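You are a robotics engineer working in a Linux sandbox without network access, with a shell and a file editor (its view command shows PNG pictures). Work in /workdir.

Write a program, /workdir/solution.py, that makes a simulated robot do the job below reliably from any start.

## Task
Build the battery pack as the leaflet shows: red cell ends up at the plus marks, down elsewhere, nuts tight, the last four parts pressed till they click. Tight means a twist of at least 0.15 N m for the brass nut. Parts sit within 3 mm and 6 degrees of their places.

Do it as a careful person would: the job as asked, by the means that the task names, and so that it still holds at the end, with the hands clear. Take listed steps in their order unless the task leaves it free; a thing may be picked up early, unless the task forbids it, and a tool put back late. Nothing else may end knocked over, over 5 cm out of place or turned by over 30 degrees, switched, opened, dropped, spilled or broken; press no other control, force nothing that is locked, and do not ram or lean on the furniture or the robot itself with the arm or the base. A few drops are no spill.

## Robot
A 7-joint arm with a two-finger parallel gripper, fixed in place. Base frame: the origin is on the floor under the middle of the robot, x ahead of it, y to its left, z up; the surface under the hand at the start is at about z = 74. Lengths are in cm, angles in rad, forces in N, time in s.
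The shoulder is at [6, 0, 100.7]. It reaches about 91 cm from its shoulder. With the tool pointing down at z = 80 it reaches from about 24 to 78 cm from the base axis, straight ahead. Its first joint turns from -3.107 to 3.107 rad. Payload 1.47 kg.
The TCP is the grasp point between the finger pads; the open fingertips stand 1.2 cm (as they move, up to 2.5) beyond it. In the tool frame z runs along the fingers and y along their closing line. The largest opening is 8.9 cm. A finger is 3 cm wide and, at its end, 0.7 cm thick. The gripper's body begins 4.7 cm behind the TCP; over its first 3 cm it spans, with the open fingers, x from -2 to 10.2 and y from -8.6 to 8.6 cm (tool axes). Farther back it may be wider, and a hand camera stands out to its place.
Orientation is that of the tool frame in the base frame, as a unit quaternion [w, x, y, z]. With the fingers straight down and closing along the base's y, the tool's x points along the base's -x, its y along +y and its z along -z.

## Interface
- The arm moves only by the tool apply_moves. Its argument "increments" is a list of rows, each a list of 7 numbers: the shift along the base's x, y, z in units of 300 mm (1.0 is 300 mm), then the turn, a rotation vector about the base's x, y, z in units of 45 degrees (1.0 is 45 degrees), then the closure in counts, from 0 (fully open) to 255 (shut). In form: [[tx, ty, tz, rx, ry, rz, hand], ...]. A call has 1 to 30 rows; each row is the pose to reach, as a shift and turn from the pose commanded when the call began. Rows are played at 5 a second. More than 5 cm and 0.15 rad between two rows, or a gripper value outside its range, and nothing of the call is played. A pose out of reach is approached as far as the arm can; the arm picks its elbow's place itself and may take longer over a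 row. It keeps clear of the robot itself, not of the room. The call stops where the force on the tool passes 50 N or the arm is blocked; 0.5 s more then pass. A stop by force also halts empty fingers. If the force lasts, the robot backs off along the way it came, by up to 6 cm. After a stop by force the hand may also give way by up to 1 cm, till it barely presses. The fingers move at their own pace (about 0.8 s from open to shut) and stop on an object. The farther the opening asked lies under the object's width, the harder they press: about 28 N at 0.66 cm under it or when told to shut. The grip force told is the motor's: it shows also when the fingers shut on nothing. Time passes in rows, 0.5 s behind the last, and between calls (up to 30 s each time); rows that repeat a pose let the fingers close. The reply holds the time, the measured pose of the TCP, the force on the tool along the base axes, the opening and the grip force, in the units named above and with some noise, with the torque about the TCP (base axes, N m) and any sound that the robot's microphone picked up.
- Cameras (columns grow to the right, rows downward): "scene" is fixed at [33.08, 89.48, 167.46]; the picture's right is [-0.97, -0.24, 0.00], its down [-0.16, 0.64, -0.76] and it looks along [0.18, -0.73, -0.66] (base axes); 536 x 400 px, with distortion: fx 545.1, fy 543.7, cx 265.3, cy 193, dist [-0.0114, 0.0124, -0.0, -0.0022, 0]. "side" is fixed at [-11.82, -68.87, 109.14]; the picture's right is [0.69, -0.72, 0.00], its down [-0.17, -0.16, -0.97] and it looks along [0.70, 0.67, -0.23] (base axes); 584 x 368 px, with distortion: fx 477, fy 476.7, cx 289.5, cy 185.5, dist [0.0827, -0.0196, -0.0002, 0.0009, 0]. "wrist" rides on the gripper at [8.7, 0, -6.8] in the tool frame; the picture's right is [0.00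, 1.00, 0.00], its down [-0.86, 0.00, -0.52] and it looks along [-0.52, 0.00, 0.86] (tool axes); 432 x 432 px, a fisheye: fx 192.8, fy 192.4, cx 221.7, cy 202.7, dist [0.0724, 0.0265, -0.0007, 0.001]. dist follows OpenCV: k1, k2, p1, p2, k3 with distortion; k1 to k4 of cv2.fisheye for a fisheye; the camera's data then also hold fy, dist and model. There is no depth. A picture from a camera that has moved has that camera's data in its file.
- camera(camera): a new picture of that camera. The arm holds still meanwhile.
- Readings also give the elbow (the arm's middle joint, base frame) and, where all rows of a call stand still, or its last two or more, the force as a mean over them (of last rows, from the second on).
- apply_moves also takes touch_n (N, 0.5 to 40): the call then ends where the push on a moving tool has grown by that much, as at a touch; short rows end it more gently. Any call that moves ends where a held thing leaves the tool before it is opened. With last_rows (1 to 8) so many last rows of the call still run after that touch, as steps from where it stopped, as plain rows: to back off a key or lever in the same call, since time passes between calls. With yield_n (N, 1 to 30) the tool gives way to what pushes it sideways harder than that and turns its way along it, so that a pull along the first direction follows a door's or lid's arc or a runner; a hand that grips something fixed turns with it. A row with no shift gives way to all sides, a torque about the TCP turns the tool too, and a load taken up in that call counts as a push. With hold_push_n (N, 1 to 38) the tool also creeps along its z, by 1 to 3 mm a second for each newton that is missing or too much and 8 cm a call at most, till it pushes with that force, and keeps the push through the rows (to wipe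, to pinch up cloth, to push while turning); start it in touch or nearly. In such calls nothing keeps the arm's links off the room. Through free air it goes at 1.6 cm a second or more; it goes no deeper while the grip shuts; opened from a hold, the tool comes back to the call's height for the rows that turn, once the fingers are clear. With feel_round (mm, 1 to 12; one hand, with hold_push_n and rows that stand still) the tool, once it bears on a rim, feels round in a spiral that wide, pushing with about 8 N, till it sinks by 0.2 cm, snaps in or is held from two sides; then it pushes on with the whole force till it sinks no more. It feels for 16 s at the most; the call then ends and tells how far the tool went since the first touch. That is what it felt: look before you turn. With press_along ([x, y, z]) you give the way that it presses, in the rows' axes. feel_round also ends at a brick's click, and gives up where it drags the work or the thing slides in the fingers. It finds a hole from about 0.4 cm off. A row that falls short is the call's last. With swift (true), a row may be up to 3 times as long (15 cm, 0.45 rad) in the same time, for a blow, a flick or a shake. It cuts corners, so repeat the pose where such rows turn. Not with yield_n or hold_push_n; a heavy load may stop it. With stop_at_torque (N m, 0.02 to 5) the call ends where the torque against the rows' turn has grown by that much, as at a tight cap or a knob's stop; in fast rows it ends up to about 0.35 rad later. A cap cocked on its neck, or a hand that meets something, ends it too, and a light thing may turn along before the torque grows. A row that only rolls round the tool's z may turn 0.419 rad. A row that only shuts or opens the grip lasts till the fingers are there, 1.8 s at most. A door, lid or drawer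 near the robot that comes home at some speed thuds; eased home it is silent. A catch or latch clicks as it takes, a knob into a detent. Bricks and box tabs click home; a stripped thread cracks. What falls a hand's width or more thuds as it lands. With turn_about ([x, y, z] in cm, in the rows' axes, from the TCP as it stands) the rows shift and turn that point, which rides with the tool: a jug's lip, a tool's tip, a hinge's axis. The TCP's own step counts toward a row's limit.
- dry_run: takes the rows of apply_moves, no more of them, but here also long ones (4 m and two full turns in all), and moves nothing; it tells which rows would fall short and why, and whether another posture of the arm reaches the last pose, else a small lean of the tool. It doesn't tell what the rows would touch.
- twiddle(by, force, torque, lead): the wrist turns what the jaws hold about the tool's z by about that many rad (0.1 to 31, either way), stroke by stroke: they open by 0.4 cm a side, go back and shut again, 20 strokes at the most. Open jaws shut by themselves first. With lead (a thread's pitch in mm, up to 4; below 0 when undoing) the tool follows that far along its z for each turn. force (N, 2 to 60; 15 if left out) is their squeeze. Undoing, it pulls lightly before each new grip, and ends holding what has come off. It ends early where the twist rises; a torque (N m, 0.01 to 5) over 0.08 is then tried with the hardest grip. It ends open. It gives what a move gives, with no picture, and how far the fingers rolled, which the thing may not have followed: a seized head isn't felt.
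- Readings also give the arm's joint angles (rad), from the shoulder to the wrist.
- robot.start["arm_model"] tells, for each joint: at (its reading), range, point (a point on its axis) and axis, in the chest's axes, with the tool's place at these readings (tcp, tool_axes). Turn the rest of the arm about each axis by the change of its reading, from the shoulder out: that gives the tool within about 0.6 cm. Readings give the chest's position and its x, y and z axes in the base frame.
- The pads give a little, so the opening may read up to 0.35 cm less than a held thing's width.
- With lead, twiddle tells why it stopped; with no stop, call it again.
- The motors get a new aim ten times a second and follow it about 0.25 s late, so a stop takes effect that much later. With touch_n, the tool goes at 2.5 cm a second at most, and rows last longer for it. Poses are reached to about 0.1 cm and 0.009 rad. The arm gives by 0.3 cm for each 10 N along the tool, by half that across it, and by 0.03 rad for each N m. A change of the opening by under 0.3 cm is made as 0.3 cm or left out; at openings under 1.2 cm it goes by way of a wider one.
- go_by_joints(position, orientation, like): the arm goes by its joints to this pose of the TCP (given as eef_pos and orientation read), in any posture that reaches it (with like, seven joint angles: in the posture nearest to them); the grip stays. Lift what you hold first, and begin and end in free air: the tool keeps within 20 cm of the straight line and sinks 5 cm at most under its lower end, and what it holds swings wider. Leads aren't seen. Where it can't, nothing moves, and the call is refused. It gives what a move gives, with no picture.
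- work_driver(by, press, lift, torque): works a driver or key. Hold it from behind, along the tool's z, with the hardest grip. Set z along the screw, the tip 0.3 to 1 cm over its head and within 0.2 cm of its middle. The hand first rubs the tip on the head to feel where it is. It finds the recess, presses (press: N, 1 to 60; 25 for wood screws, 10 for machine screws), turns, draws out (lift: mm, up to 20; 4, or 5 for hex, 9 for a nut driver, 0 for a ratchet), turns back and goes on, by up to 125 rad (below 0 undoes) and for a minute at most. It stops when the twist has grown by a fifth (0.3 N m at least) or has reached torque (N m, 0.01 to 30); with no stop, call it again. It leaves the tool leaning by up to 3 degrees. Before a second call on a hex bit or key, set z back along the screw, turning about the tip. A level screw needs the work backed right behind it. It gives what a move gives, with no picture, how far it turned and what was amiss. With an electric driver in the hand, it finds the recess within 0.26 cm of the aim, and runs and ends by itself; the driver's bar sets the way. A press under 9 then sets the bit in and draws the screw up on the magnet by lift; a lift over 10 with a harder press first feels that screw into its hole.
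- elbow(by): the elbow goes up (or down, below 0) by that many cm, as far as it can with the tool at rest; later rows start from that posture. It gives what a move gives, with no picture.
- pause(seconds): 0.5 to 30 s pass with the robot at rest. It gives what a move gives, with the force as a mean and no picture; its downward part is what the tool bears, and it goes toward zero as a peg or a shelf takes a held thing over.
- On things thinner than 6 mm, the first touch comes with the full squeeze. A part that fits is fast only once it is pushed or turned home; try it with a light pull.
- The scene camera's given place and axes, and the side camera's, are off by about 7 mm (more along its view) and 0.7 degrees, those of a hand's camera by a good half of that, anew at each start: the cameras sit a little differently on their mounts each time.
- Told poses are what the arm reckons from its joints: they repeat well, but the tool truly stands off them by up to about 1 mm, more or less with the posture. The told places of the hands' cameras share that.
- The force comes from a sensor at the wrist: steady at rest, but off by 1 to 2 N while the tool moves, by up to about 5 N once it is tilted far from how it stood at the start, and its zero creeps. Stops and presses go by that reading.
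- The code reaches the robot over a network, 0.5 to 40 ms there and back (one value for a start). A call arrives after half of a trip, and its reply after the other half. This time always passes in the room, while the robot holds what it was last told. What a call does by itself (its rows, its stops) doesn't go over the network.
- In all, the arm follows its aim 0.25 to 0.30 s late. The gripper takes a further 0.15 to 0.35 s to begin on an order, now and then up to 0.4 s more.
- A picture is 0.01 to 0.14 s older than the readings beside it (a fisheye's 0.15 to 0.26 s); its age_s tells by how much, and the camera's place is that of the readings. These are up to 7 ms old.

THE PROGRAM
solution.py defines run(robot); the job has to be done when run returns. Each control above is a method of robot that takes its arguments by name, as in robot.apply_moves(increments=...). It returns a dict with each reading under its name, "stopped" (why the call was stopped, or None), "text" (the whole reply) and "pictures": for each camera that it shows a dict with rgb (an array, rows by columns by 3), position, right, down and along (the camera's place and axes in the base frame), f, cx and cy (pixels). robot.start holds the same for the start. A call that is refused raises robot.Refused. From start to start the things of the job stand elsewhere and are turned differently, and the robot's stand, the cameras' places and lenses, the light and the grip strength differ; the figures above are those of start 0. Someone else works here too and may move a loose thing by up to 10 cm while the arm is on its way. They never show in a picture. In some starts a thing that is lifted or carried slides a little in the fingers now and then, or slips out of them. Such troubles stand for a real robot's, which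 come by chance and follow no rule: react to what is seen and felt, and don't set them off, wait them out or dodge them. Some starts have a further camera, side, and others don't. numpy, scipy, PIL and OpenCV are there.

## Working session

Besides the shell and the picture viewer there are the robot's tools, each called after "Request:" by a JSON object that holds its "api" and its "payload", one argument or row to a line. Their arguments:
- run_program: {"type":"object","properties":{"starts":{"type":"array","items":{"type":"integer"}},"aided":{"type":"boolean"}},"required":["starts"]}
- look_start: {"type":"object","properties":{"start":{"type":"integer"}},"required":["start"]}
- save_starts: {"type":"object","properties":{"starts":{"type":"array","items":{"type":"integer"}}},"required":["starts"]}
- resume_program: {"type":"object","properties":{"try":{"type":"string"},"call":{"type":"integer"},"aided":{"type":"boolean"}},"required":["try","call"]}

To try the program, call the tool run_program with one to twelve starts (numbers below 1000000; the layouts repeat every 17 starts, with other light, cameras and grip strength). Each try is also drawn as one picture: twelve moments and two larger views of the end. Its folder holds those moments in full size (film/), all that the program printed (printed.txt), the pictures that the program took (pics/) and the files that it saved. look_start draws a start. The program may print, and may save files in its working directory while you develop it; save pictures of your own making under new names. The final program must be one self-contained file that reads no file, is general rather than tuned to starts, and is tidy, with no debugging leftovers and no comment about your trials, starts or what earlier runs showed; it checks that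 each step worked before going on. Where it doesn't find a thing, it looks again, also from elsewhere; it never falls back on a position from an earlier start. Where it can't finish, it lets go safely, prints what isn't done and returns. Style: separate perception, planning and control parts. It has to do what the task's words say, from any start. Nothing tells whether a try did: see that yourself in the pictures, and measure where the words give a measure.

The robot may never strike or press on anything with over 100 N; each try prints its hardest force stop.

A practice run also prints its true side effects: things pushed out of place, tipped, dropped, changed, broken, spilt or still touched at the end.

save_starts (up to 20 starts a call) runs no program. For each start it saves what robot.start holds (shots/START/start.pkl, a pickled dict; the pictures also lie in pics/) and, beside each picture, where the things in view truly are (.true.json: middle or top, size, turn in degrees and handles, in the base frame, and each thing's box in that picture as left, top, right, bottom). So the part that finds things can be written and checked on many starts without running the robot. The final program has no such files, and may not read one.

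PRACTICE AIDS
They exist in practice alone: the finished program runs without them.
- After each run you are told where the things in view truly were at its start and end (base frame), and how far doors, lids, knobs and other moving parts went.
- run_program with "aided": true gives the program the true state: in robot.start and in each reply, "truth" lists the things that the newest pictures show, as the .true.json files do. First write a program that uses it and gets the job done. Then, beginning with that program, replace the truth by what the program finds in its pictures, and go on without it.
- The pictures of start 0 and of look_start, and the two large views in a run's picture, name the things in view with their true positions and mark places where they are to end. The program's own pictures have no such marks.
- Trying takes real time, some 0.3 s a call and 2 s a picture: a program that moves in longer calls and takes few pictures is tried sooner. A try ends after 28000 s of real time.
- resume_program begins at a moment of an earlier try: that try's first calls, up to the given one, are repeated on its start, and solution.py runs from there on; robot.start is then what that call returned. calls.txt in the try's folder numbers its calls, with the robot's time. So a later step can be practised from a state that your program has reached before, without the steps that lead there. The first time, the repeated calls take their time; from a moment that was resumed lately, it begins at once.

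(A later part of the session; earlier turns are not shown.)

```bash
cd /workdir && wc -l src/*.py && ls dev && ls runs | tail -30
```

```text
  230 src/00_head.py
  184 src/10_kit.py
  261 src/20_vision.py
  327 src/30_find.py
  113 src/35_scene.py
  118 src/40_plan.py
  227 src/45_grasp.py
  122 src/50_arm.py
  248 src/60_hand.py
  148 src/70_job.py
 1978 total
base.py
cam.py
core.py
e1.py
e10.py
e11.py
e12.py
e13.py
e14.py
e2.py
e20.py
e3.py
e4.py
e5.py
e6.py
e7.py
e8.py
e9.py
ed.py
f1.py
f2.py
f3.py
f4.py
f5.py
f6.py
fitdim.py
fk.py
inject.py
l0.py
lg.sh
lib.py
mk.sh
mont.py
mounts.pkl
overturn.py
par.sh
resume.py
st.py
sv.py
t_drop.py
t_find.py
t_flip.py
t_holder.py
t_plan.py
t_survey.py
tail.py
trace.py
x.py
037_start72
037_start73
037_start85
037_start86
037_start88
037_start91
037_start93
037_start94
037_start95
038_start86
039_start86
040_start120
040_start121
040_start123
040_start126
040_start128
040_start130
040_start131
040_start132
040_start133
040_start134
040_start86
040_start94
042_start120
043_start120
044_start120
045_start130
045_start132
046_start130
047_start130
```

```bash
cd /workdir && cat src/00_head.py src/10_kit.py
```

```text
"""Builds the battery pack of the leaflet: cells, contact plate, nuts, circuit board, case, cap and fuse.

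The file has five parts: geometry, the shapes of the kit, perception, planning and control.
Lengths are in cm, angles in rad, forces in N; poses are 4 x 4 matrices in the robot's base frame.
"""
import contextlib
import functools
import itertools
from dataclasses import dataclass, replace

import cv2
import numpy as np
from numpy.linalg import inv, norm
from scipy.spatial.transform import Rotation

# ======================================================================================================
# Geometry
# ======================================================================================================

X, Y, Z = np.eye(3)


def vec(*values):
    return np.array(values, float)


def unit(v):
    return v / (norm(v, axis=-1, keepdims=True) + 1e-12)


def wrap(angle):
    return (angle + np.pi) % (2 * np.pi) - np.pi


def rot(rotvec):
    rotvec = np.array(rotvec, float)
    return Rotation.from_rotvec(rotvec.reshape(-1, 3)).as_matrix().reshape(*rotvec.shape, 3)


def rotvec_of(matrix):
    return Rotation.from_matrix(matrix).as_rotvec()


def about(axis, angles):
    """Rotation matrices about an axis, one for each angle."""
    return rot(np.multiply.outer(angles, axis))


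def pose(position=(0, 0, 0), rotation=np.eye(3)):
    T = np.zeros(np.broadcast_shapes(np.shape(position)[:-1], rotation.shape[:-2]) + (4, 4))
    T[..., :3, :3], T[..., :3, 3], T[..., 3, 3] = rotation, position, 1
    return T


def turn(axis, angles):
    return pose(rotation=about(axis, angles))


def apply(T, points):
    """Points moved by a pose, or by each pose of a stack."""
    if T.ndim == 2:
        return np.asarray(points, float) @ T[:3, :3].T + T[:3, 3]
    return points @ T[..., :3, :3].swapaxes(-1, -2) + T[..., None, :3, 3]


def moved(T, shift=(0, 0, 0), rotvec=(0, 0, 0)):
    """T shifted along, and turned in place about, the base's axes."""
    return pose(T[..., :3, 3] + shift, rot(rotvec) @ T[..., :3, :3])


def difference(T, start):
    """Shift and rotation vector that take `start` to T."""
    return np.r_[T[:3, 3] - start[:3, 3], rotvec_of(T[:3, :3] @ start[:3, :3].T)]


def apart(T, other):
    """The distance and the angle between two poses."""
    return norm(difference(T, other).reshape(2, 3), axis=1)


def angle_between(a, b):
    return np.arctan2(norm(np.cross(a, b), axis=-1), (a * b).sum(-1))


def swing(a, b):
    """Rotation vector of the shortest turn from direction a to direction b."""
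    return unit(np.cross(a, b)) * angle_between(a, b)[..., None]


def heading(v):
    return np.arctan2(v[..., 1], v[..., 0])


def middle_of(points):
    return (points.min(0) + points.max(0)) / 2


def spaced(low, high, step):
    return np.linspace(low, high, max(2, int(np.ceil((high - low) / step)) + 1))


class Box:
    """A block along its owner's axes. `look` names its colour; without one it is not searched for."""

    def __init__(self, x, y, z, look=None):
        spans = [(-s / 2, s / 2) if np.isscalar(s) else sorted(s) for s in (x, y, z)]
        self.low, self.high = np.array(spans, float).T
        self.look, self.flat = look, (self.low == self.high).any()

    def outline(self, eye, step):
        """Points of the outline seen from `eye`, with the directions along it and out of it.

        Edges beside a face that shows as a mere sliver are left out, as the picture blurs the two sides together.
        """
        facing = [eye < self.low, eye > self.high]
        ends = [self.low, self.high]
        rows = [np.zeros((0, 9))]
        for k, a, b in itertools.product(range(3), (0, 1), (0, 1)):
            i, j = (k + 1) % 3, (k + 2) % 3
            length = self.high[k] - self.low[k]
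            count = int(length / step)
            if facing[a][i] != facing[b][j] and count:
                edge = np.zeros((count, 9))
                edge[:, k] = self.low[k] + length * (np.arange(count) + 1) / (count + 1)
                edge[:, [i, j, 3 + k, 6 + i, 6 + j]] = ends[a][i], ends[b][j], 1, 2 * a - 1, 2 * b - 1
                face, across = (i, j) if facing[a][i] else (j, i)
                breadth = (self.high - self.low)[across] * np.abs(unit(eye - edge[:, :3])[:, face]) / step
                rows.append(edge[(breadth < 0.25) | (breadth > 1.4)])
        return np.vstack(rows)

    def hides(self, eye, points):
        way = points - eye
        way[np.abs(way) < 1e-9] = 1e-9
        margin = np.minimum(0.01, (self.high - self.low) / 2)
        a, b = (self.low + margin - eye) / way, (self.high - margin - eye) / way
        enter, leave = np.minimum(a, b).max(1), np.maximum(a, b).min(1)
        return (enter < leave) & (enter < 1) & (leave > 0)

    def distance(self, points):
        beyond = np.maximum(self.low - points, points - self.high)
        return norm(np.maximum(beyond, 0), axis=-1) + np.minimum(beyond.max(-1), 0)

    def surface(self, step):
        grid = np.stack(np.meshgrid(*[spaced(a, b, step) for a, b in zip(self.low, self.high)]), -1).reshape(-1, 3)
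        return grid[self.distance(grid) > -1e-6]


class Rod:
    """A cylinder along its owner's z; with no length it is a disc that is seen from the `side` only."""

    def __init__(self, diameter, z, look=None, at=(0, 0), side=1):
        self.radius, self.at, self.look, self.side = diameter / 2, vec(*at), look, side
        self.flat = np.isscalar(z)
        self.z = (z, z) if self.flat else sorted(z)

    def outline(self, eye, step):
        count = max(10, int(2 * np.pi * self.radius / step))
        angles = np.arange(count) * 2 * np.pi / count
        radial = np.c_[np.cos(angles), np.sin(angles), np.zeros(count)]
        axis = vec(*self.at, 0)
        rim = axis + self.radius * radial
        if self.flat:
            disc = np.c_[rim + self.z[0] * Z, np.cross(Z, radial), radial]
            return disc[unit(eye - disc[:, :3])[:, 2] * self.side > 0.3]
        wall_seen = ((eye - rim) * radial).sum(1) > 0
        rows = []
        for z, sign in zip(self.z, (-1, 1)):
            edge = np.c_[rim + z * Z, np.cross(Z, radial), radial + sign * Z]
            rows.append(edge[wall_seen != ((eye[2] - z) * sign > 0)])
        away = norm(eye[:2] - self.at)
        if away > self.radius:
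            heights = spaced(*self.z, step / unit(vec(away, eye[2] - np.mean(self.z)))[0])[1:-1]
            for sign in (-1, 1):
                out = rot(Z * (heading(eye - axis) + sign * np.arccos(self.radius / away)))[:, 0]
                line = np.tile(np.r_[axis + self.radius * out, Z, out], (len(heights), 1))
                line[:, 2] = heights
                rows.append(line)
        return np.vstack(rows)

    def hides(self, eye, points):
        if self.flat:
            return np.zeros(len(points), bool)
        way = points - eye
        way[np.abs(way) < 1e-9] = 1e-9
        off = eye[:2] - self.at
        square, along = (way[:, :2] ** 2).sum(1), way[:, :2] @ off
        root = np.sqrt(np.maximum(along ** 2 - square * (off @ off - (self.radius - 0.01) ** 2), 0))
        a, b = (self.z[0] + 0.01 - eye[2]) / way[:, 2], (self.z[1] - 0.01 - eye[2]) / way[:, 2]
        enter = np.maximum((-along - root) / square, np.minimum(a, b))
        leave = np.minimum((-along + root) / square, np.maximum(a, b))
        return (enter < leave) & (enter < 1) & (leave > 0)

    def distance(self, points):
        across = norm(points[..., :2] - self.at, axis=-1) - self.radius
        along = np.maximum(self.z[0] - points[..., 2], points[..., 2] - self.z[1])
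        return np.hypot(np.maximum(across, 0), np.maximum(along, 0)) + np.minimum(np.maximum(across, along), 0)

    def surface(self, step):
        angles = spaced(0, 2 * np.pi, min(0.8, step / self.radius))[:-1]
        ring = self.at + self.radius * np.c_[np.cos(angles), np.sin(angles)]
        rings = [np.c_[ring, np.full(len(ring), z)] for z in spaced(*self.z, step)]
        return np.vstack(rings + [[[*self.at, z] for z in self.z]])


class Shape:
    """A rigid thing made of boxes and rods."""

    def __init__(self, *solids):
        self.solids = solids
        self.points = np.vstack([s.surface(0.7) for s in solids])
        self.middle = middle_of(self.points)
        self.radius = norm(self.points - self.middle, axis=1).max()

    def fine_points(self):
        return np.vstack([s.surface(0.15) for s in self.solids])

    def hides(self, eye, points):
        return np.any([s.hides(eye, points) for s in self.solids], axis=0)

    def distance(self, points):
        return np.min([s.distance(points) for s in self.solids], axis=0)

    def outline(self, eye, step):
        """The unhidden outline rows of all coloured solids, and the index of the solid of each row."""
        parts = [(i, s.outline(eye, step)) for i, s in enumerate(self.solids) if s.look]
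        rows = np.vstack([r for _, r in parts])
        owner = np.concatenate([np.full(len(r), i) for i, r in parts])
        free = ~self.hides(eye, rows[:, :3])
        return rows[free], owner[free]


# ======================================================================================================
# The shapes of the hand and of the kit
# ======================================================================================================

FULL_OPENING = 8.87
GRIP_GAP = 1.1
CAMERA_IN_TOOL = pose((8.626, 0.043, -6.747), rot((-0.426, -0.426, 1.5283)))


def finger_reach(opening):
    """How far the fingertips stand beyond the TCP; they swing on links of 5.5 cm."""
    return float(np.sqrt(5.5 ** 2 - (opening / 2 - 0.9) ** 2) - 3.0)


def finger_pair(x, y, z, look=None):
    return [Box(x, (side * y[0], side * y[1]), z, look) for side in (-1, 1)]


@functools.cache
def finger_pads(opening):
    """The pads as the hand camera sees them; the plain boxes mask where they meet their links."""
    half, tip = opening / 2 + 0.035, finger_reach(opening) - 0.1
    return Shape(*finger_pair(3.0, (half, half + 0.74), (tip - 3.3, tip), "dark"),
                 *finger_pair(4.0, (half + 0.4, half + 2), (-6, tip - 1.9)),
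                 *finger_pair(4.0, (half - 0.5, half + 2), (-6, tip - 3.1)))


@functools.cache
def hand_screen(opening):
    """What the hand hides from its own camera, with a small margin."""
    half, tip = opening / 2, finger_reach(opening)
    return Shape(Box(8, 12, (-14, -4.9)),
                 *finger_pair(3.4, (half - 0.05, half + 0.9), (tip - 4.5, tip + 0.15)),
                 *finger_pair(2.2, (half, half + 1.8), (tip - 4.5, tip - 1.5)),
                 *finger_pair(3.4, (half - 1.0, half + 2.8), (-6, tip - 4.0)),
                 *finger_pair(2.0, (0, half + 7), (-8, tip - 5.6)))


@functools.cache
def finger_points(width):
    """Points around the room that the fingers take as they shut on a thing of this width, the tips first."""
    inner, outer, tip = width / 2 + 0.15, (width + GRIP_GAP) / 2, finger_reach(width)
    solids = [(box, 0.5) for box in finger_pair(3.0, (inner, outer + 0.75), (tip - 4, tip))]
    solids += [(box, 0.6) for box in finger_pair(1.8, (outer + 0.9, outer + 1.45), (tip - 4, tip - 1.05))]
    solids += [(box, 1.0) for box in finger_pair(2.9, (inner - 0.6, outer + 2.6), (-4.7, tip - 4))]
    points = np.vstack([box.surface(step) for box, step in solids])
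    return points[np.argsort(-points[:, 2], kind="stable")]


HAND_BODY = np.vstack([solid.surface(1.8) for solid in (
    Box(5.2, 15, (-12, -4.7)), Box((2.6, 7.2), 2, (-14, -9)), Box((7.2, 11), 3.2, (-10.2, -6.2)),
    Box((-7.5, 4.5), 9, (-24, -12)))])

POCKETS = [(2.35 * column, y) for y in (1.3, -1.3) for column in range(-2, 3)]
STUDS = [(-6.6, 0), (6.6, 0)]

# The holder's frame lies on the bench: x to the right as seen from the front, y to the back.
HOLDER_TOP = Shape(Box(16.15, 5.5, (1.7, 3.1)), *[Rod(2.07, 3.1, "dark", at) for at in POCKETS],
                   *[Rod(0.5, (3.1, 9.45), "grey", at) for at in STUDS])
HOLDER = Shape(*HOLDER_TOP.solids, Box(22.9, 10.8, (0, 0.85)), Box(20.9, 8.9, (0.85, 1.68)),
               Box(16.9, 6.2, (1.7, 1.7), "grey"))
RACK_HOLE = Shape(Rod(3.2, (0, 2.5)))
CELL = Shape(Rod(1.76, (-3.25, 1.95), "blue"), Rod(1.76, (1.95, 3.18), "red"),
             Rod(0.67, 3.2, "white"), Rod(1.47, -3.25, "bright", side=-1))
PLATE = Shape(Box(15.38, 4.89, (0, 0.6), "white"), *[Rod(0.66, 0.6, "dark", at) for at in STUDS],
              *[Rod(0.6, (0.6, 1.7), at=(x, 0)) for x in (-3.3, 3.3)])
NUT = Shape(Rod(2.22, (-0.38, 0.75), "yellow"), Rod(1.2, (-0.72, -0.38), "yellow"),
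            Rod(0.62, 0.75, "dark"), Rod(0.62, -0.72, "dark", side=-1))
BOARD = Shape(Box(8.2, 4.02, (0, 0.2), "green"), Box(2.9, 2.0, (0.2, 1.3)), Box(2.88, 1.98, (1.3, 1.3), "bright"),
              *[Box((x - 0.33, x + 0.33), (y - 0.33, y + 0.33), (0.2, 0.2), "red")
                for x in (-3.5, 3.5) for y in (-1.4, 1.4)])
CASE = Shape(Box(16.63, 5.95, (0, 8.63), "green"), Box((-0.46, 2.86), 2.34, (8.63, 10.02), "black"),
             Box((-6.78, -3.22), 1.58, (8.63, 10.0), "black"))
CAP = Shape(Box(4.0, 3.03, (0, 1.62), "red"))
FUSE = Shape(Box(2.88, 0.85, (1.22, 3.36), "yellow"),
             *[Box((x - 0.42, x + 0.42), 0.1, (0.02, 1.21), "grey") for x in (-0.8, 0.8)])


@dataclass(eq=False)
class Pinch:
    """Two opposite faces that the fingers can take: those of a box, which may be turned, across one of its axes."""
    box: Box
    axis: int
    cost: float = 0.0
    rotvec: tuple = (0, 0, 0)

    @property
    def width(self):
        return float((self.box.high - self.box.low)[self.axis])


@dataclass(eq=False)
class Kind:
    name: str
    count: int
    shape: Shape
    colours: tuple          # the colours that it is found by, the main one first
    rests: list             # the orientations in which it can stand or lie
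    wobble: float           # how far it may lean from these
    twins: np.ndarray       # the turns that make no difference to it
    pinches: list
    flips: tuple = ()       # the turns, in units of pi, after which it looks nearly, but not quite, the same
    sure: float = 0.72      # how well it fits from close by, unlike things that only resemble it
    marks: Shape = None     # what tells its top from its underside, where the outline does not
    tipping: tuple = ()     # the tilts from which it topples on toward upright

    @property
    def flat(self):
        return bool(np.ptp(self.body[:, 2]) < 1)

    def paint(self):
        """For each of its colours, grey and black included, the points of the surface that have it."""
        solids = {c: [s for s in self.shape.solids if s.look == c] for c in (*self.colours, "grey", "black")}
        return {colour: np.vstack([s.surface(self.shape.radius / 4) for s in group])
                for colour, group in solids.items() if group}

    def body(self):
        """The points of the surface that it is found by."""
        return np.vstack([self.paint[colour] for colour in self.colours])


UPRIGHT, PROPPED, LYING, OVERTURNED = about(X, vec(0, 0.7, np.pi / 2, np.pi))
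ROLLING = about(Y, np.pi / 2)
ONE_WAY, TWO_WAYS, ALL_ROUND = (turn(Z, np.arange(n) * 2 * np.pi / n) for n in (1, 2, 24))

KINDS = {kind.name: kind for kind in (
    Kind("case", 1, CASE, ("green",), [UPRIGHT, LYING], 0.06, ONE_WAY,
         [Pinch(Box(5, 6.0, (4.5, 8.65)), 1), Pinch(Box((-0.5, 2.9), 2.34, (8.65, 10.05)), 0, 0.5)],
         flips=(X, Y, Z), sure=0.5),
    Kind("plate", 1, PLATE, ("white",), [UPRIGHT], 0.2, TWO_WAYS,
         [Pinch(Box(15.4, 4.93, (-0.1, 0.6)), 1)] +
         [Pinch(Box((x - 0.3, x + 0.3), 0.3, (0.6, 1.7)), 0, 2.5) for x in (-3.3, 3.3)] +
         [Pinch(Box(15.4, (-2.23 * side, 2.48 * side), (0.6, 1.1)), 1, 5.0, X * side * 0.43) for side in (-1, 1)],
         tipping=(1.3,)),
    Kind("board", 1, BOARD, ("green",), [UPRIGHT], 0.2, TWO_WAYS,
         [Pinch(Box(2.82, 2.0, (0.2, 1.3)), k) for k in (0, 1)] + [Pinch(Box(8.2, 4.02, (-0.3, 0.2)), 1, 0.7)] +
         [Pinch(Box(0.8, 3.36, (0.2, 1.3)), 1, 5.0, Z * side * np.pi / 4) for side in (-1, 1)],
         sure=0.6, tipping=(1.3,)),
    Kind("cap", 1, CAP, ("red",), [UPRIGHT, LYING, ROLLING], 0.1, TWO_WAYS,
         [Pinch(Box(4.1, 3.07, (0, 1.7)), k) for k in (0, 1)], tipping=(np.pi / 2,)),
    Kind("fuse", 1, FUSE, ("yellow",), [LYING, UPRIGHT], 0.15, TWO_WAYS,
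         [Pinch(Box(2.92, 0.85, (1.25, 3.35)), k) for k in (0, 1)], flips=(X, Y / 2, -Y / 2)),
    Kind("cell", 10, CELL, ("blue", "red"), [UPRIGHT, ROLLING], 0.02, ALL_ROUND,
         [Pinch(Box(0.6, 1.82, 6.4), 1), Pinch(Box(1.2, 6.5, 1.2), 1, 2.0, X * np.pi / 2)], flips=(X,), sure=0.5),
    Kind("nut", 2, NUT, ("yellow",), [UPRIGHT, ROLLING], 0.04, ALL_ROUND,
         [Pinch(Box(0.6, 2.22, (-0.6, 0.75)), 1)], tipping=(0.7, 1.9)))}


@dataclass(eq=False)
class Seat:
    """Where a part belongs. Heights are counted from there."""
    name: str
    kind: Kind
    base: str               # the kind of thing in whose frame the pose is given
    pose: np.ndarray
    mouth: float            # where the part begins to go in
    release: float          # where it is let go
    button: tuple = None    # the point of the part that is pressed till it clicks
    push: float = 0.0       # the force that it takes to get it down to where it is let go
    drop: float = 0.0       # how far it then sinks by itself


def cell_seat(index):
    """The leaflet marks the first, third and fifth pocket of each row with a plus."""
    row, column = divmod(index, 5)
    return Seat(f"cell {column + 1} of the {('back', 'front')[row]} row", KINDS["cell"], "holder",
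                pose((*POCKETS[index], 4.5), about(X, np.pi * (column % 2))), 1.85, 1.3, drop=1.3)


CELL_SEATS = [cell_seat(index) for index in range(10)]
PLATE_SEAT = Seat("the contact plate", KINDS["plate"], "holder", pose(Z * 7.8), 1.7, 0.0)
NUT_SEATS = [Seat(f"the {side} nut", KINDS["nut"], "holder", pose((*at, 9.75)), 0.5, 0.0)
             for side, at in zip(("left", "right"), STUDS)]
CLICK_SEATS = [Seat("the circuit board", KINDS["board"], "plate", pose(Z * 0.88), 0.82, 0.17, (0, 0, 1.3)),
               Seat("the case", KINDS["case"], "holder", pose(Z * 1.94), 8.1, 0.13, (0.3, 0, 10.05)),
               Seat("the cap", KINDS["cap"], "case", pose((1.2, 0, 8.7)), 1.35, 0.21, (0, 0, 1.75)),
               Seat("the fuse", KINDS["fuse"], "case", pose((-5, 0, 8.8)), 1.25, 0.52, (0, 0, 3.35), push=16)]
THREAD_PITCH = 0.1
TIGHT_NUT_HEIGHT = 9.13
TIGHT_TORQUE = 0.21
```

```bash
cd /workdir && cat src/20_vision.py
```

```text
# ======================================================================================================
# Perception: pictures, and fitting shapes to their edges
# ======================================================================================================

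BENCH_TINT = vec(1.24, 1.0, 0.72)


def likeness(look, rgb):
    """How much colours look like the named one; it falls across the outline of a thing of that colour."""
    r, g, b = np.moveaxis(np.log(np.maximum(rgb, 0) + 12), -1, 0)
    if look == "red":
        return np.minimum(r - g, 0.9)
    if look == "blue":
        return b - r
    if look == "green":
        return g - 0.7 * r - 0.3 * b
    if look == "yellow":
        return np.minimum(1.5 * g - 0.5 * r - b, 1.0)
    if look == "white":
        return b - 0.75 * r
    if look == "grey":
        return 0.7 * b - r
    return (r + g + b) / (3 if look == "bright" else -3)


def tints(rgb):
    """Red over green, green over blue and brightness, all as logarithms."""
    r, g, b = np.moveaxis(np.log(np.maximum(rgb, 0) + 6), -1, 0)
    return r - g, g - b, (r + g + b) / 3


def colour_masks(rgb):
    """Which pixels have the colour of which kind of part."""
    red, yellow, light = tints(rgb)
    return {"red": (red > 0.62) & (yellow < 0.6),
            "blue": (yellow < 0.04) & (red + yellow < -0.04),
            "green": (red < -0.02) & (yellow > 0.12),
            "yellow": (yellow > 0.36 + 0.9 * red) & (red > 0.05) & (red < 0.55),
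            "wood": (red > 0.12) & (red < 0.5) & (yellow > 0.22) & (yellow < 0.7),
            "grey": (np.abs(red - 0.06) < 0.16) & (np.abs(yellow - 0.05) < 0.18),
            "black": (np.abs(red - 0.06) < 0.16) & (np.abs(yellow - 0.05) < 0.2) & (light < 4.7),
            "white": (np.abs(red - 0.03) < 0.1) & (np.abs(yellow - 0.08) < 0.15) & (light > 4.3)}


def filled(mask, convex=False):
    """The patches of a mask without their holes and, if `convex`, without their notches."""
    patches = np.zeros(mask.shape, np.uint8)
    for contour in cv2.findContours(np.uint8(mask), cv2.RETR_EXTERNAL, cv2.CHAIN_APPROX_SIMPLE)[0]:
        cv2.fillPoly(patches, [cv2.convexHull(contour) if convex else contour], 1)
    return patches


def look_up(image, pixels):
    """The values of an image at the nearest whole pixels."""
    column, row = np.moveaxis(np.clip(pixels + 0.5, 0, vec(*image.shape[1::-1]) - 1).astype(int), -1, 0)
    return image[row, column]


class Mount:
    """What is known of one camera: its true pose relative to the told one, and its colour balance."""

    def __init__(self):
        self.offset = np.eye(4)
        self.gain = np.ones(3)


class View:
    """One picture with its camera. A picture of the hand camera also knows the hand's pose and opening."""

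    def __init__(self, picture, mount, tool=None, opening=None):
        axes = np.array([picture["right"], picture["down"], picture["along"]], float).T
        self.told = pose(picture["position"], rot(rotvec_of(axes)))
        self.mount, self.tool, self.opening = mount, tool, opening
        self.focal = vec(picture["f"], picture.get("fy", picture["f"]))
        self.centre = vec(picture["cx"], picture["cy"])
        self.dist = np.array(picture.get("dist", np.zeros(5)), float)
        self.fisheye = picture.get("model") == "fisheye"
        self.image = cv2.GaussianBlur(np.asarray(picture["rgb"], np.float32), (0, 0), 0.6)

    @property
    def pose(self):
        return self.told @ self.mount.offset

    @property
    def eye(self):
        return self.pose[:3, 3]

    def project(self, points):
        x, y, z = np.moveaxis(apply(inv(self.pose), points), -1, 0)
        k = self.dist
        if self.fisheye:
            radius = np.hypot(x, y) + 1e-12
            angle = np.arctan2(radius, z)
            scale = angle * np.polyval([*k[3::-1], 1], angle ** 2) / radius
            u, v = x * scale, y * scale
        else:
            x, y = np.clip([x, y] / np.maximum(z, 1e-3), -1.2, 1.2)
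            square = x * x + y * y
            scale = np.polyval([k[4], k[1], k[0], 1], square)
            u = x * scale + 2 * k[2] * x * y + k[3] * (square + 2 * x * x)
            v = y * scale + k[2] * (square + 2 * y * y) + 2 * k[3] * x * y
        return np.stack([u, v], -1) * self.focal + self.centre

    def in_frame(self, pixels, border=4):
        size = vec(*self.image.shape[1::-1])
        inside = ((pixels > border) & (pixels < size - 1 - border)).all(-1)
        if self.fisheye:
            inside &= norm((pixels - self.centre) / self.focal, axis=-1) < 1.15
        return inside

    def colours(self, pixels):
        grid = pixels.astype(np.float32)
        found = cv2.remap(self.image, grid[..., 0], grid[..., 1], cv2.INTER_CUBIC, borderMode=cv2.BORDER_REPLICATE)
        return found * self.mount.gain.astype(np.float32)

    def covered(self, things):
        """Which pixels the (shape, pose) pairs cover."""
        mask = np.zeros(self.image.shape[:2], np.uint8)
        for shape, T in things:
            for solid in shape.solids:
                pixels = np.clip(self.project(apply(T, solid.surface(3))), -1e4, 1e4)
                cv2.fillConvexPoly(mask, cv2.convexHull(np.int32(pixels + 0.5)), 1)
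        return mask

    def clear(self):
        """Which pixels show the room, and not the hand or the rim of the lens."""
        hand = [] if self.tool is None else [(hand_screen(self.opening), self.tool)]
        return self.in_frame(np.indices(self.image.shape[1::-1]).T) & (self.covered(hand) == 0)

    def gaps(self):
        """For each colour, how far each pixel is from a patch of it; the fittings of green parts count as green."""
        return {colour: cv2.distanceTransform(1 - filled(mask & self.clear, colour == "green"), cv2.DIST_L2, 3)
                for colour, mask in colour_masks(self.image * self.mount.gain).items()}

    def sees(self, points, others=(), with_hand=True):
        """Which points are in the frame and hidden neither by the hand nor by the (shape, pose) pairs."""
        seen = self.in_frame(self.project(points))
        if with_hand and self.tool is not None:
            others = [*others, (hand_screen(self.opening), self.tool)]
        eye = self.eye
        rays = unit(points - eye)
        for shape, T in others:
            if (norm(np.cross(apply(T, shape.middle) - eye, rays), axis=1) < shape.radius).any():
                back = inv(T)
                seen &= ~shape.hides(apply(back, eye), apply(back, points))
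        return seen


@dataclass
class Edges:
    """Outline points of a shape in one view, matched to the picture."""
    points: np.ndarray     # in the base frame
    slopes: np.ndarray     # pixels outward for each cm that a point moves
    misses: np.ndarray     # pixels outward from a point to the edge in the picture
    weights: np.ndarray    # 0 where no edge was found
    owners: np.ndarray     # index of the solid


def match_edges(view, shape, T, reach, others=(), with_hand=True):
    """Search the picture across the shape's outline, up to `reach` pixels to each side.

    No edge can be expected where the outline runs in front of another thing of the same shape and colours.
    """
    eye = apply(inv(T), view.eye)
    rows, owners = shape.outline(eye, 2.5 * norm(eye - shape.middle) / view.focal[0])
    points = apply(T, rows[:, :3])
    seen = view.sees(2 * points - view.eye, [other for other in others if other[0] is shape], False)
    seen = (seen | np.array([s.flat for s in shape.solids])[owners]) & view.sees(points, others, with_hand)
    points, rows, owners = points[seen], rows[seen], owners[seen]
    if not len(points):
        return Edges(points, points, np.zeros(0), np.zeros(0), owners)
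    pixels = view.project(points)
    jacobian = np.stack([view.project(points + 0.01 * axis) - pixels for axis in (X, Y, Z)], -1) / 0.01
    along, out = (np.einsum("nij,nj->ni", jacobian, rows[:, k:k + 3] @ T[:3, :3].T) for k in (3, 6))
    normals = unit(np.c_[-along[:, 1], along[:, 0]])
    normals *= np.where((normals * out).sum(1) < 0, -1, 1)[:, None]

    offsets = np.arange(-np.ceil(reach) - 2, np.ceil(reach) + 2.1, 0.5)
    strips = view.colours(pixels[:, None] + offsets[:, None] * normals[:, None])
    like = np.zeros(strips.shape[:2])
    for i in np.unique(owners):
        like[owners == i] = likeness(shape.solids[i].look, strips[owners == i])
    change = norm(strips[:, 2:] - strips[:, :-2], axis=-1)
    before, here, after = change[:, 2:-4], change[:, 3:-3], change[:, 4:-2]
    drop = like[:, :-8] - like[:, 8:]
    strength = np.clip(drop / 0.25, 0, 1) * here / (here + 3) * ((here >= before) & (here > after))
    best = np.argmax(strength * np.exp(-0.7 * (offsets[4:-4] / reach) ** 2), axis=1)
    pick = np.arange(len(best)), best
    fine = 0.25 * (after[pick] - before[pick]) / np.maximum(2 * here[pick] - before[pick] - after[pick], 1e-6)
    weights = np.where(strength[pick] > 0.15, strength[pick], 0)
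    misses = np.where(weights > 0, offsets[4:-4][best] + fine, 0)
    return Edges(points, np.einsum("ni,nij->nj", normals, jacobian), misses, weights, owners)


def robust(edges, reach):
    return edges.weights / (1 + (edges.misses / (0.35 * reach)) ** 2) ** 2


def levers(edges, origin):
    """Pixels outward for each cm of shift and each rad of turn about the origin."""
    return np.c_[edges.slopes, np.cross(edges.points - origin, edges.slopes)]


@dataclass
class Fit:
    pose: np.ndarray
    score: float           # share of the visible outline that lies on an edge of the right colour
    count: int             # number of visible outline points


def fit_shape(views, shape, guess, slack, reaches=(8, 7, 6, 5, 4, 3, 3, 2), others=(), axes=np.eye(3)):
    """Move a shape from the guessed pose till its outline lies on the edges in all views.

    `slack` is how far the guess may be off along and about each of the `axes`.
    """
    frame = np.kron(np.eye(2), axes)
    stiffness = frame @ np.diag(4 / np.maximum(slack, 1e-5) ** 2) @ frame.T
    T = guess
    for reach in reaches:
        normal, pull = stiffness.copy(), stiffness @ difference(guess, T)
        for view in views:
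            edges = match_edges(view, shape, T, reach, others)
            rows, weights = levers(edges, T[:3, 3]), robust(edges, reach) * min(1, (3 / reach) ** 2)
            normal += rows.T * weights @ rows
            pull += rows.T @ (weights * edges.misses)
        step = np.linalg.solve(normal, pull)
        T = moved(T, step[:3], step[3:])
    return rate_shape(views, shape, T, others)


def rate_shape(views, shape, T, others=()):
    matches = [match_edges(view, shape, T, 2, others) for view in views]
    hits = np.concatenate([(e.weights > 0) * np.exp(-(e.misses / 1.3) ** 4) for e in matches])
    return Fit(T, float(hits.sum() / (len(hits) + 2)), len(hits))


def calibrate(views, holder):
    """Find how the hand camera sits on its mount, from the fingers and the holder; returns the holder's pose."""
    mount = views[0].mount
    stiffness = np.diag(1 / vec(2, 2, 2, 0.001, 0.001, 0.2, 0.5, 0.5, 0.5, 0.02, 0.02, 0.02) ** 2)
    guess = holder
    mount.offset = np.eye(4)
    for reach in np.repeat((12, 10, 9, 8, 6, 5, 4, 3, 2), 3):
        normal = stiffness.copy()
        pull = stiffness @ np.r_[difference(guess, holder), difference(np.eye(4), mount.offset)]
        for view in views:
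            to_camera = np.kron(np.eye(2), view.pose[:3, :3])
            for shape, T, share in ((HOLDER, holder, 1.0), (finger_pads(view.opening), view.tool, 0.3)):
                edges = match_edges(view, shape, T, reach, with_hand=shape is HOLDER)
                rows = np.c_[levers(edges, T[:3, 3]) * (shape is HOLDER), -levers(edges, view.eye) @ to_camera]
                weights = share * robust(edges, reach)
                normal += rows.T * weights @ rows
                pull += rows.T @ (weights * edges.misses)
        step = np.linalg.solve(normal, pull)
        holder = moved(holder, step[:3], step[3:6])
        mount.offset = mount.offset @ pose(step[6:9], rot(step[9:]))
    return holder
```

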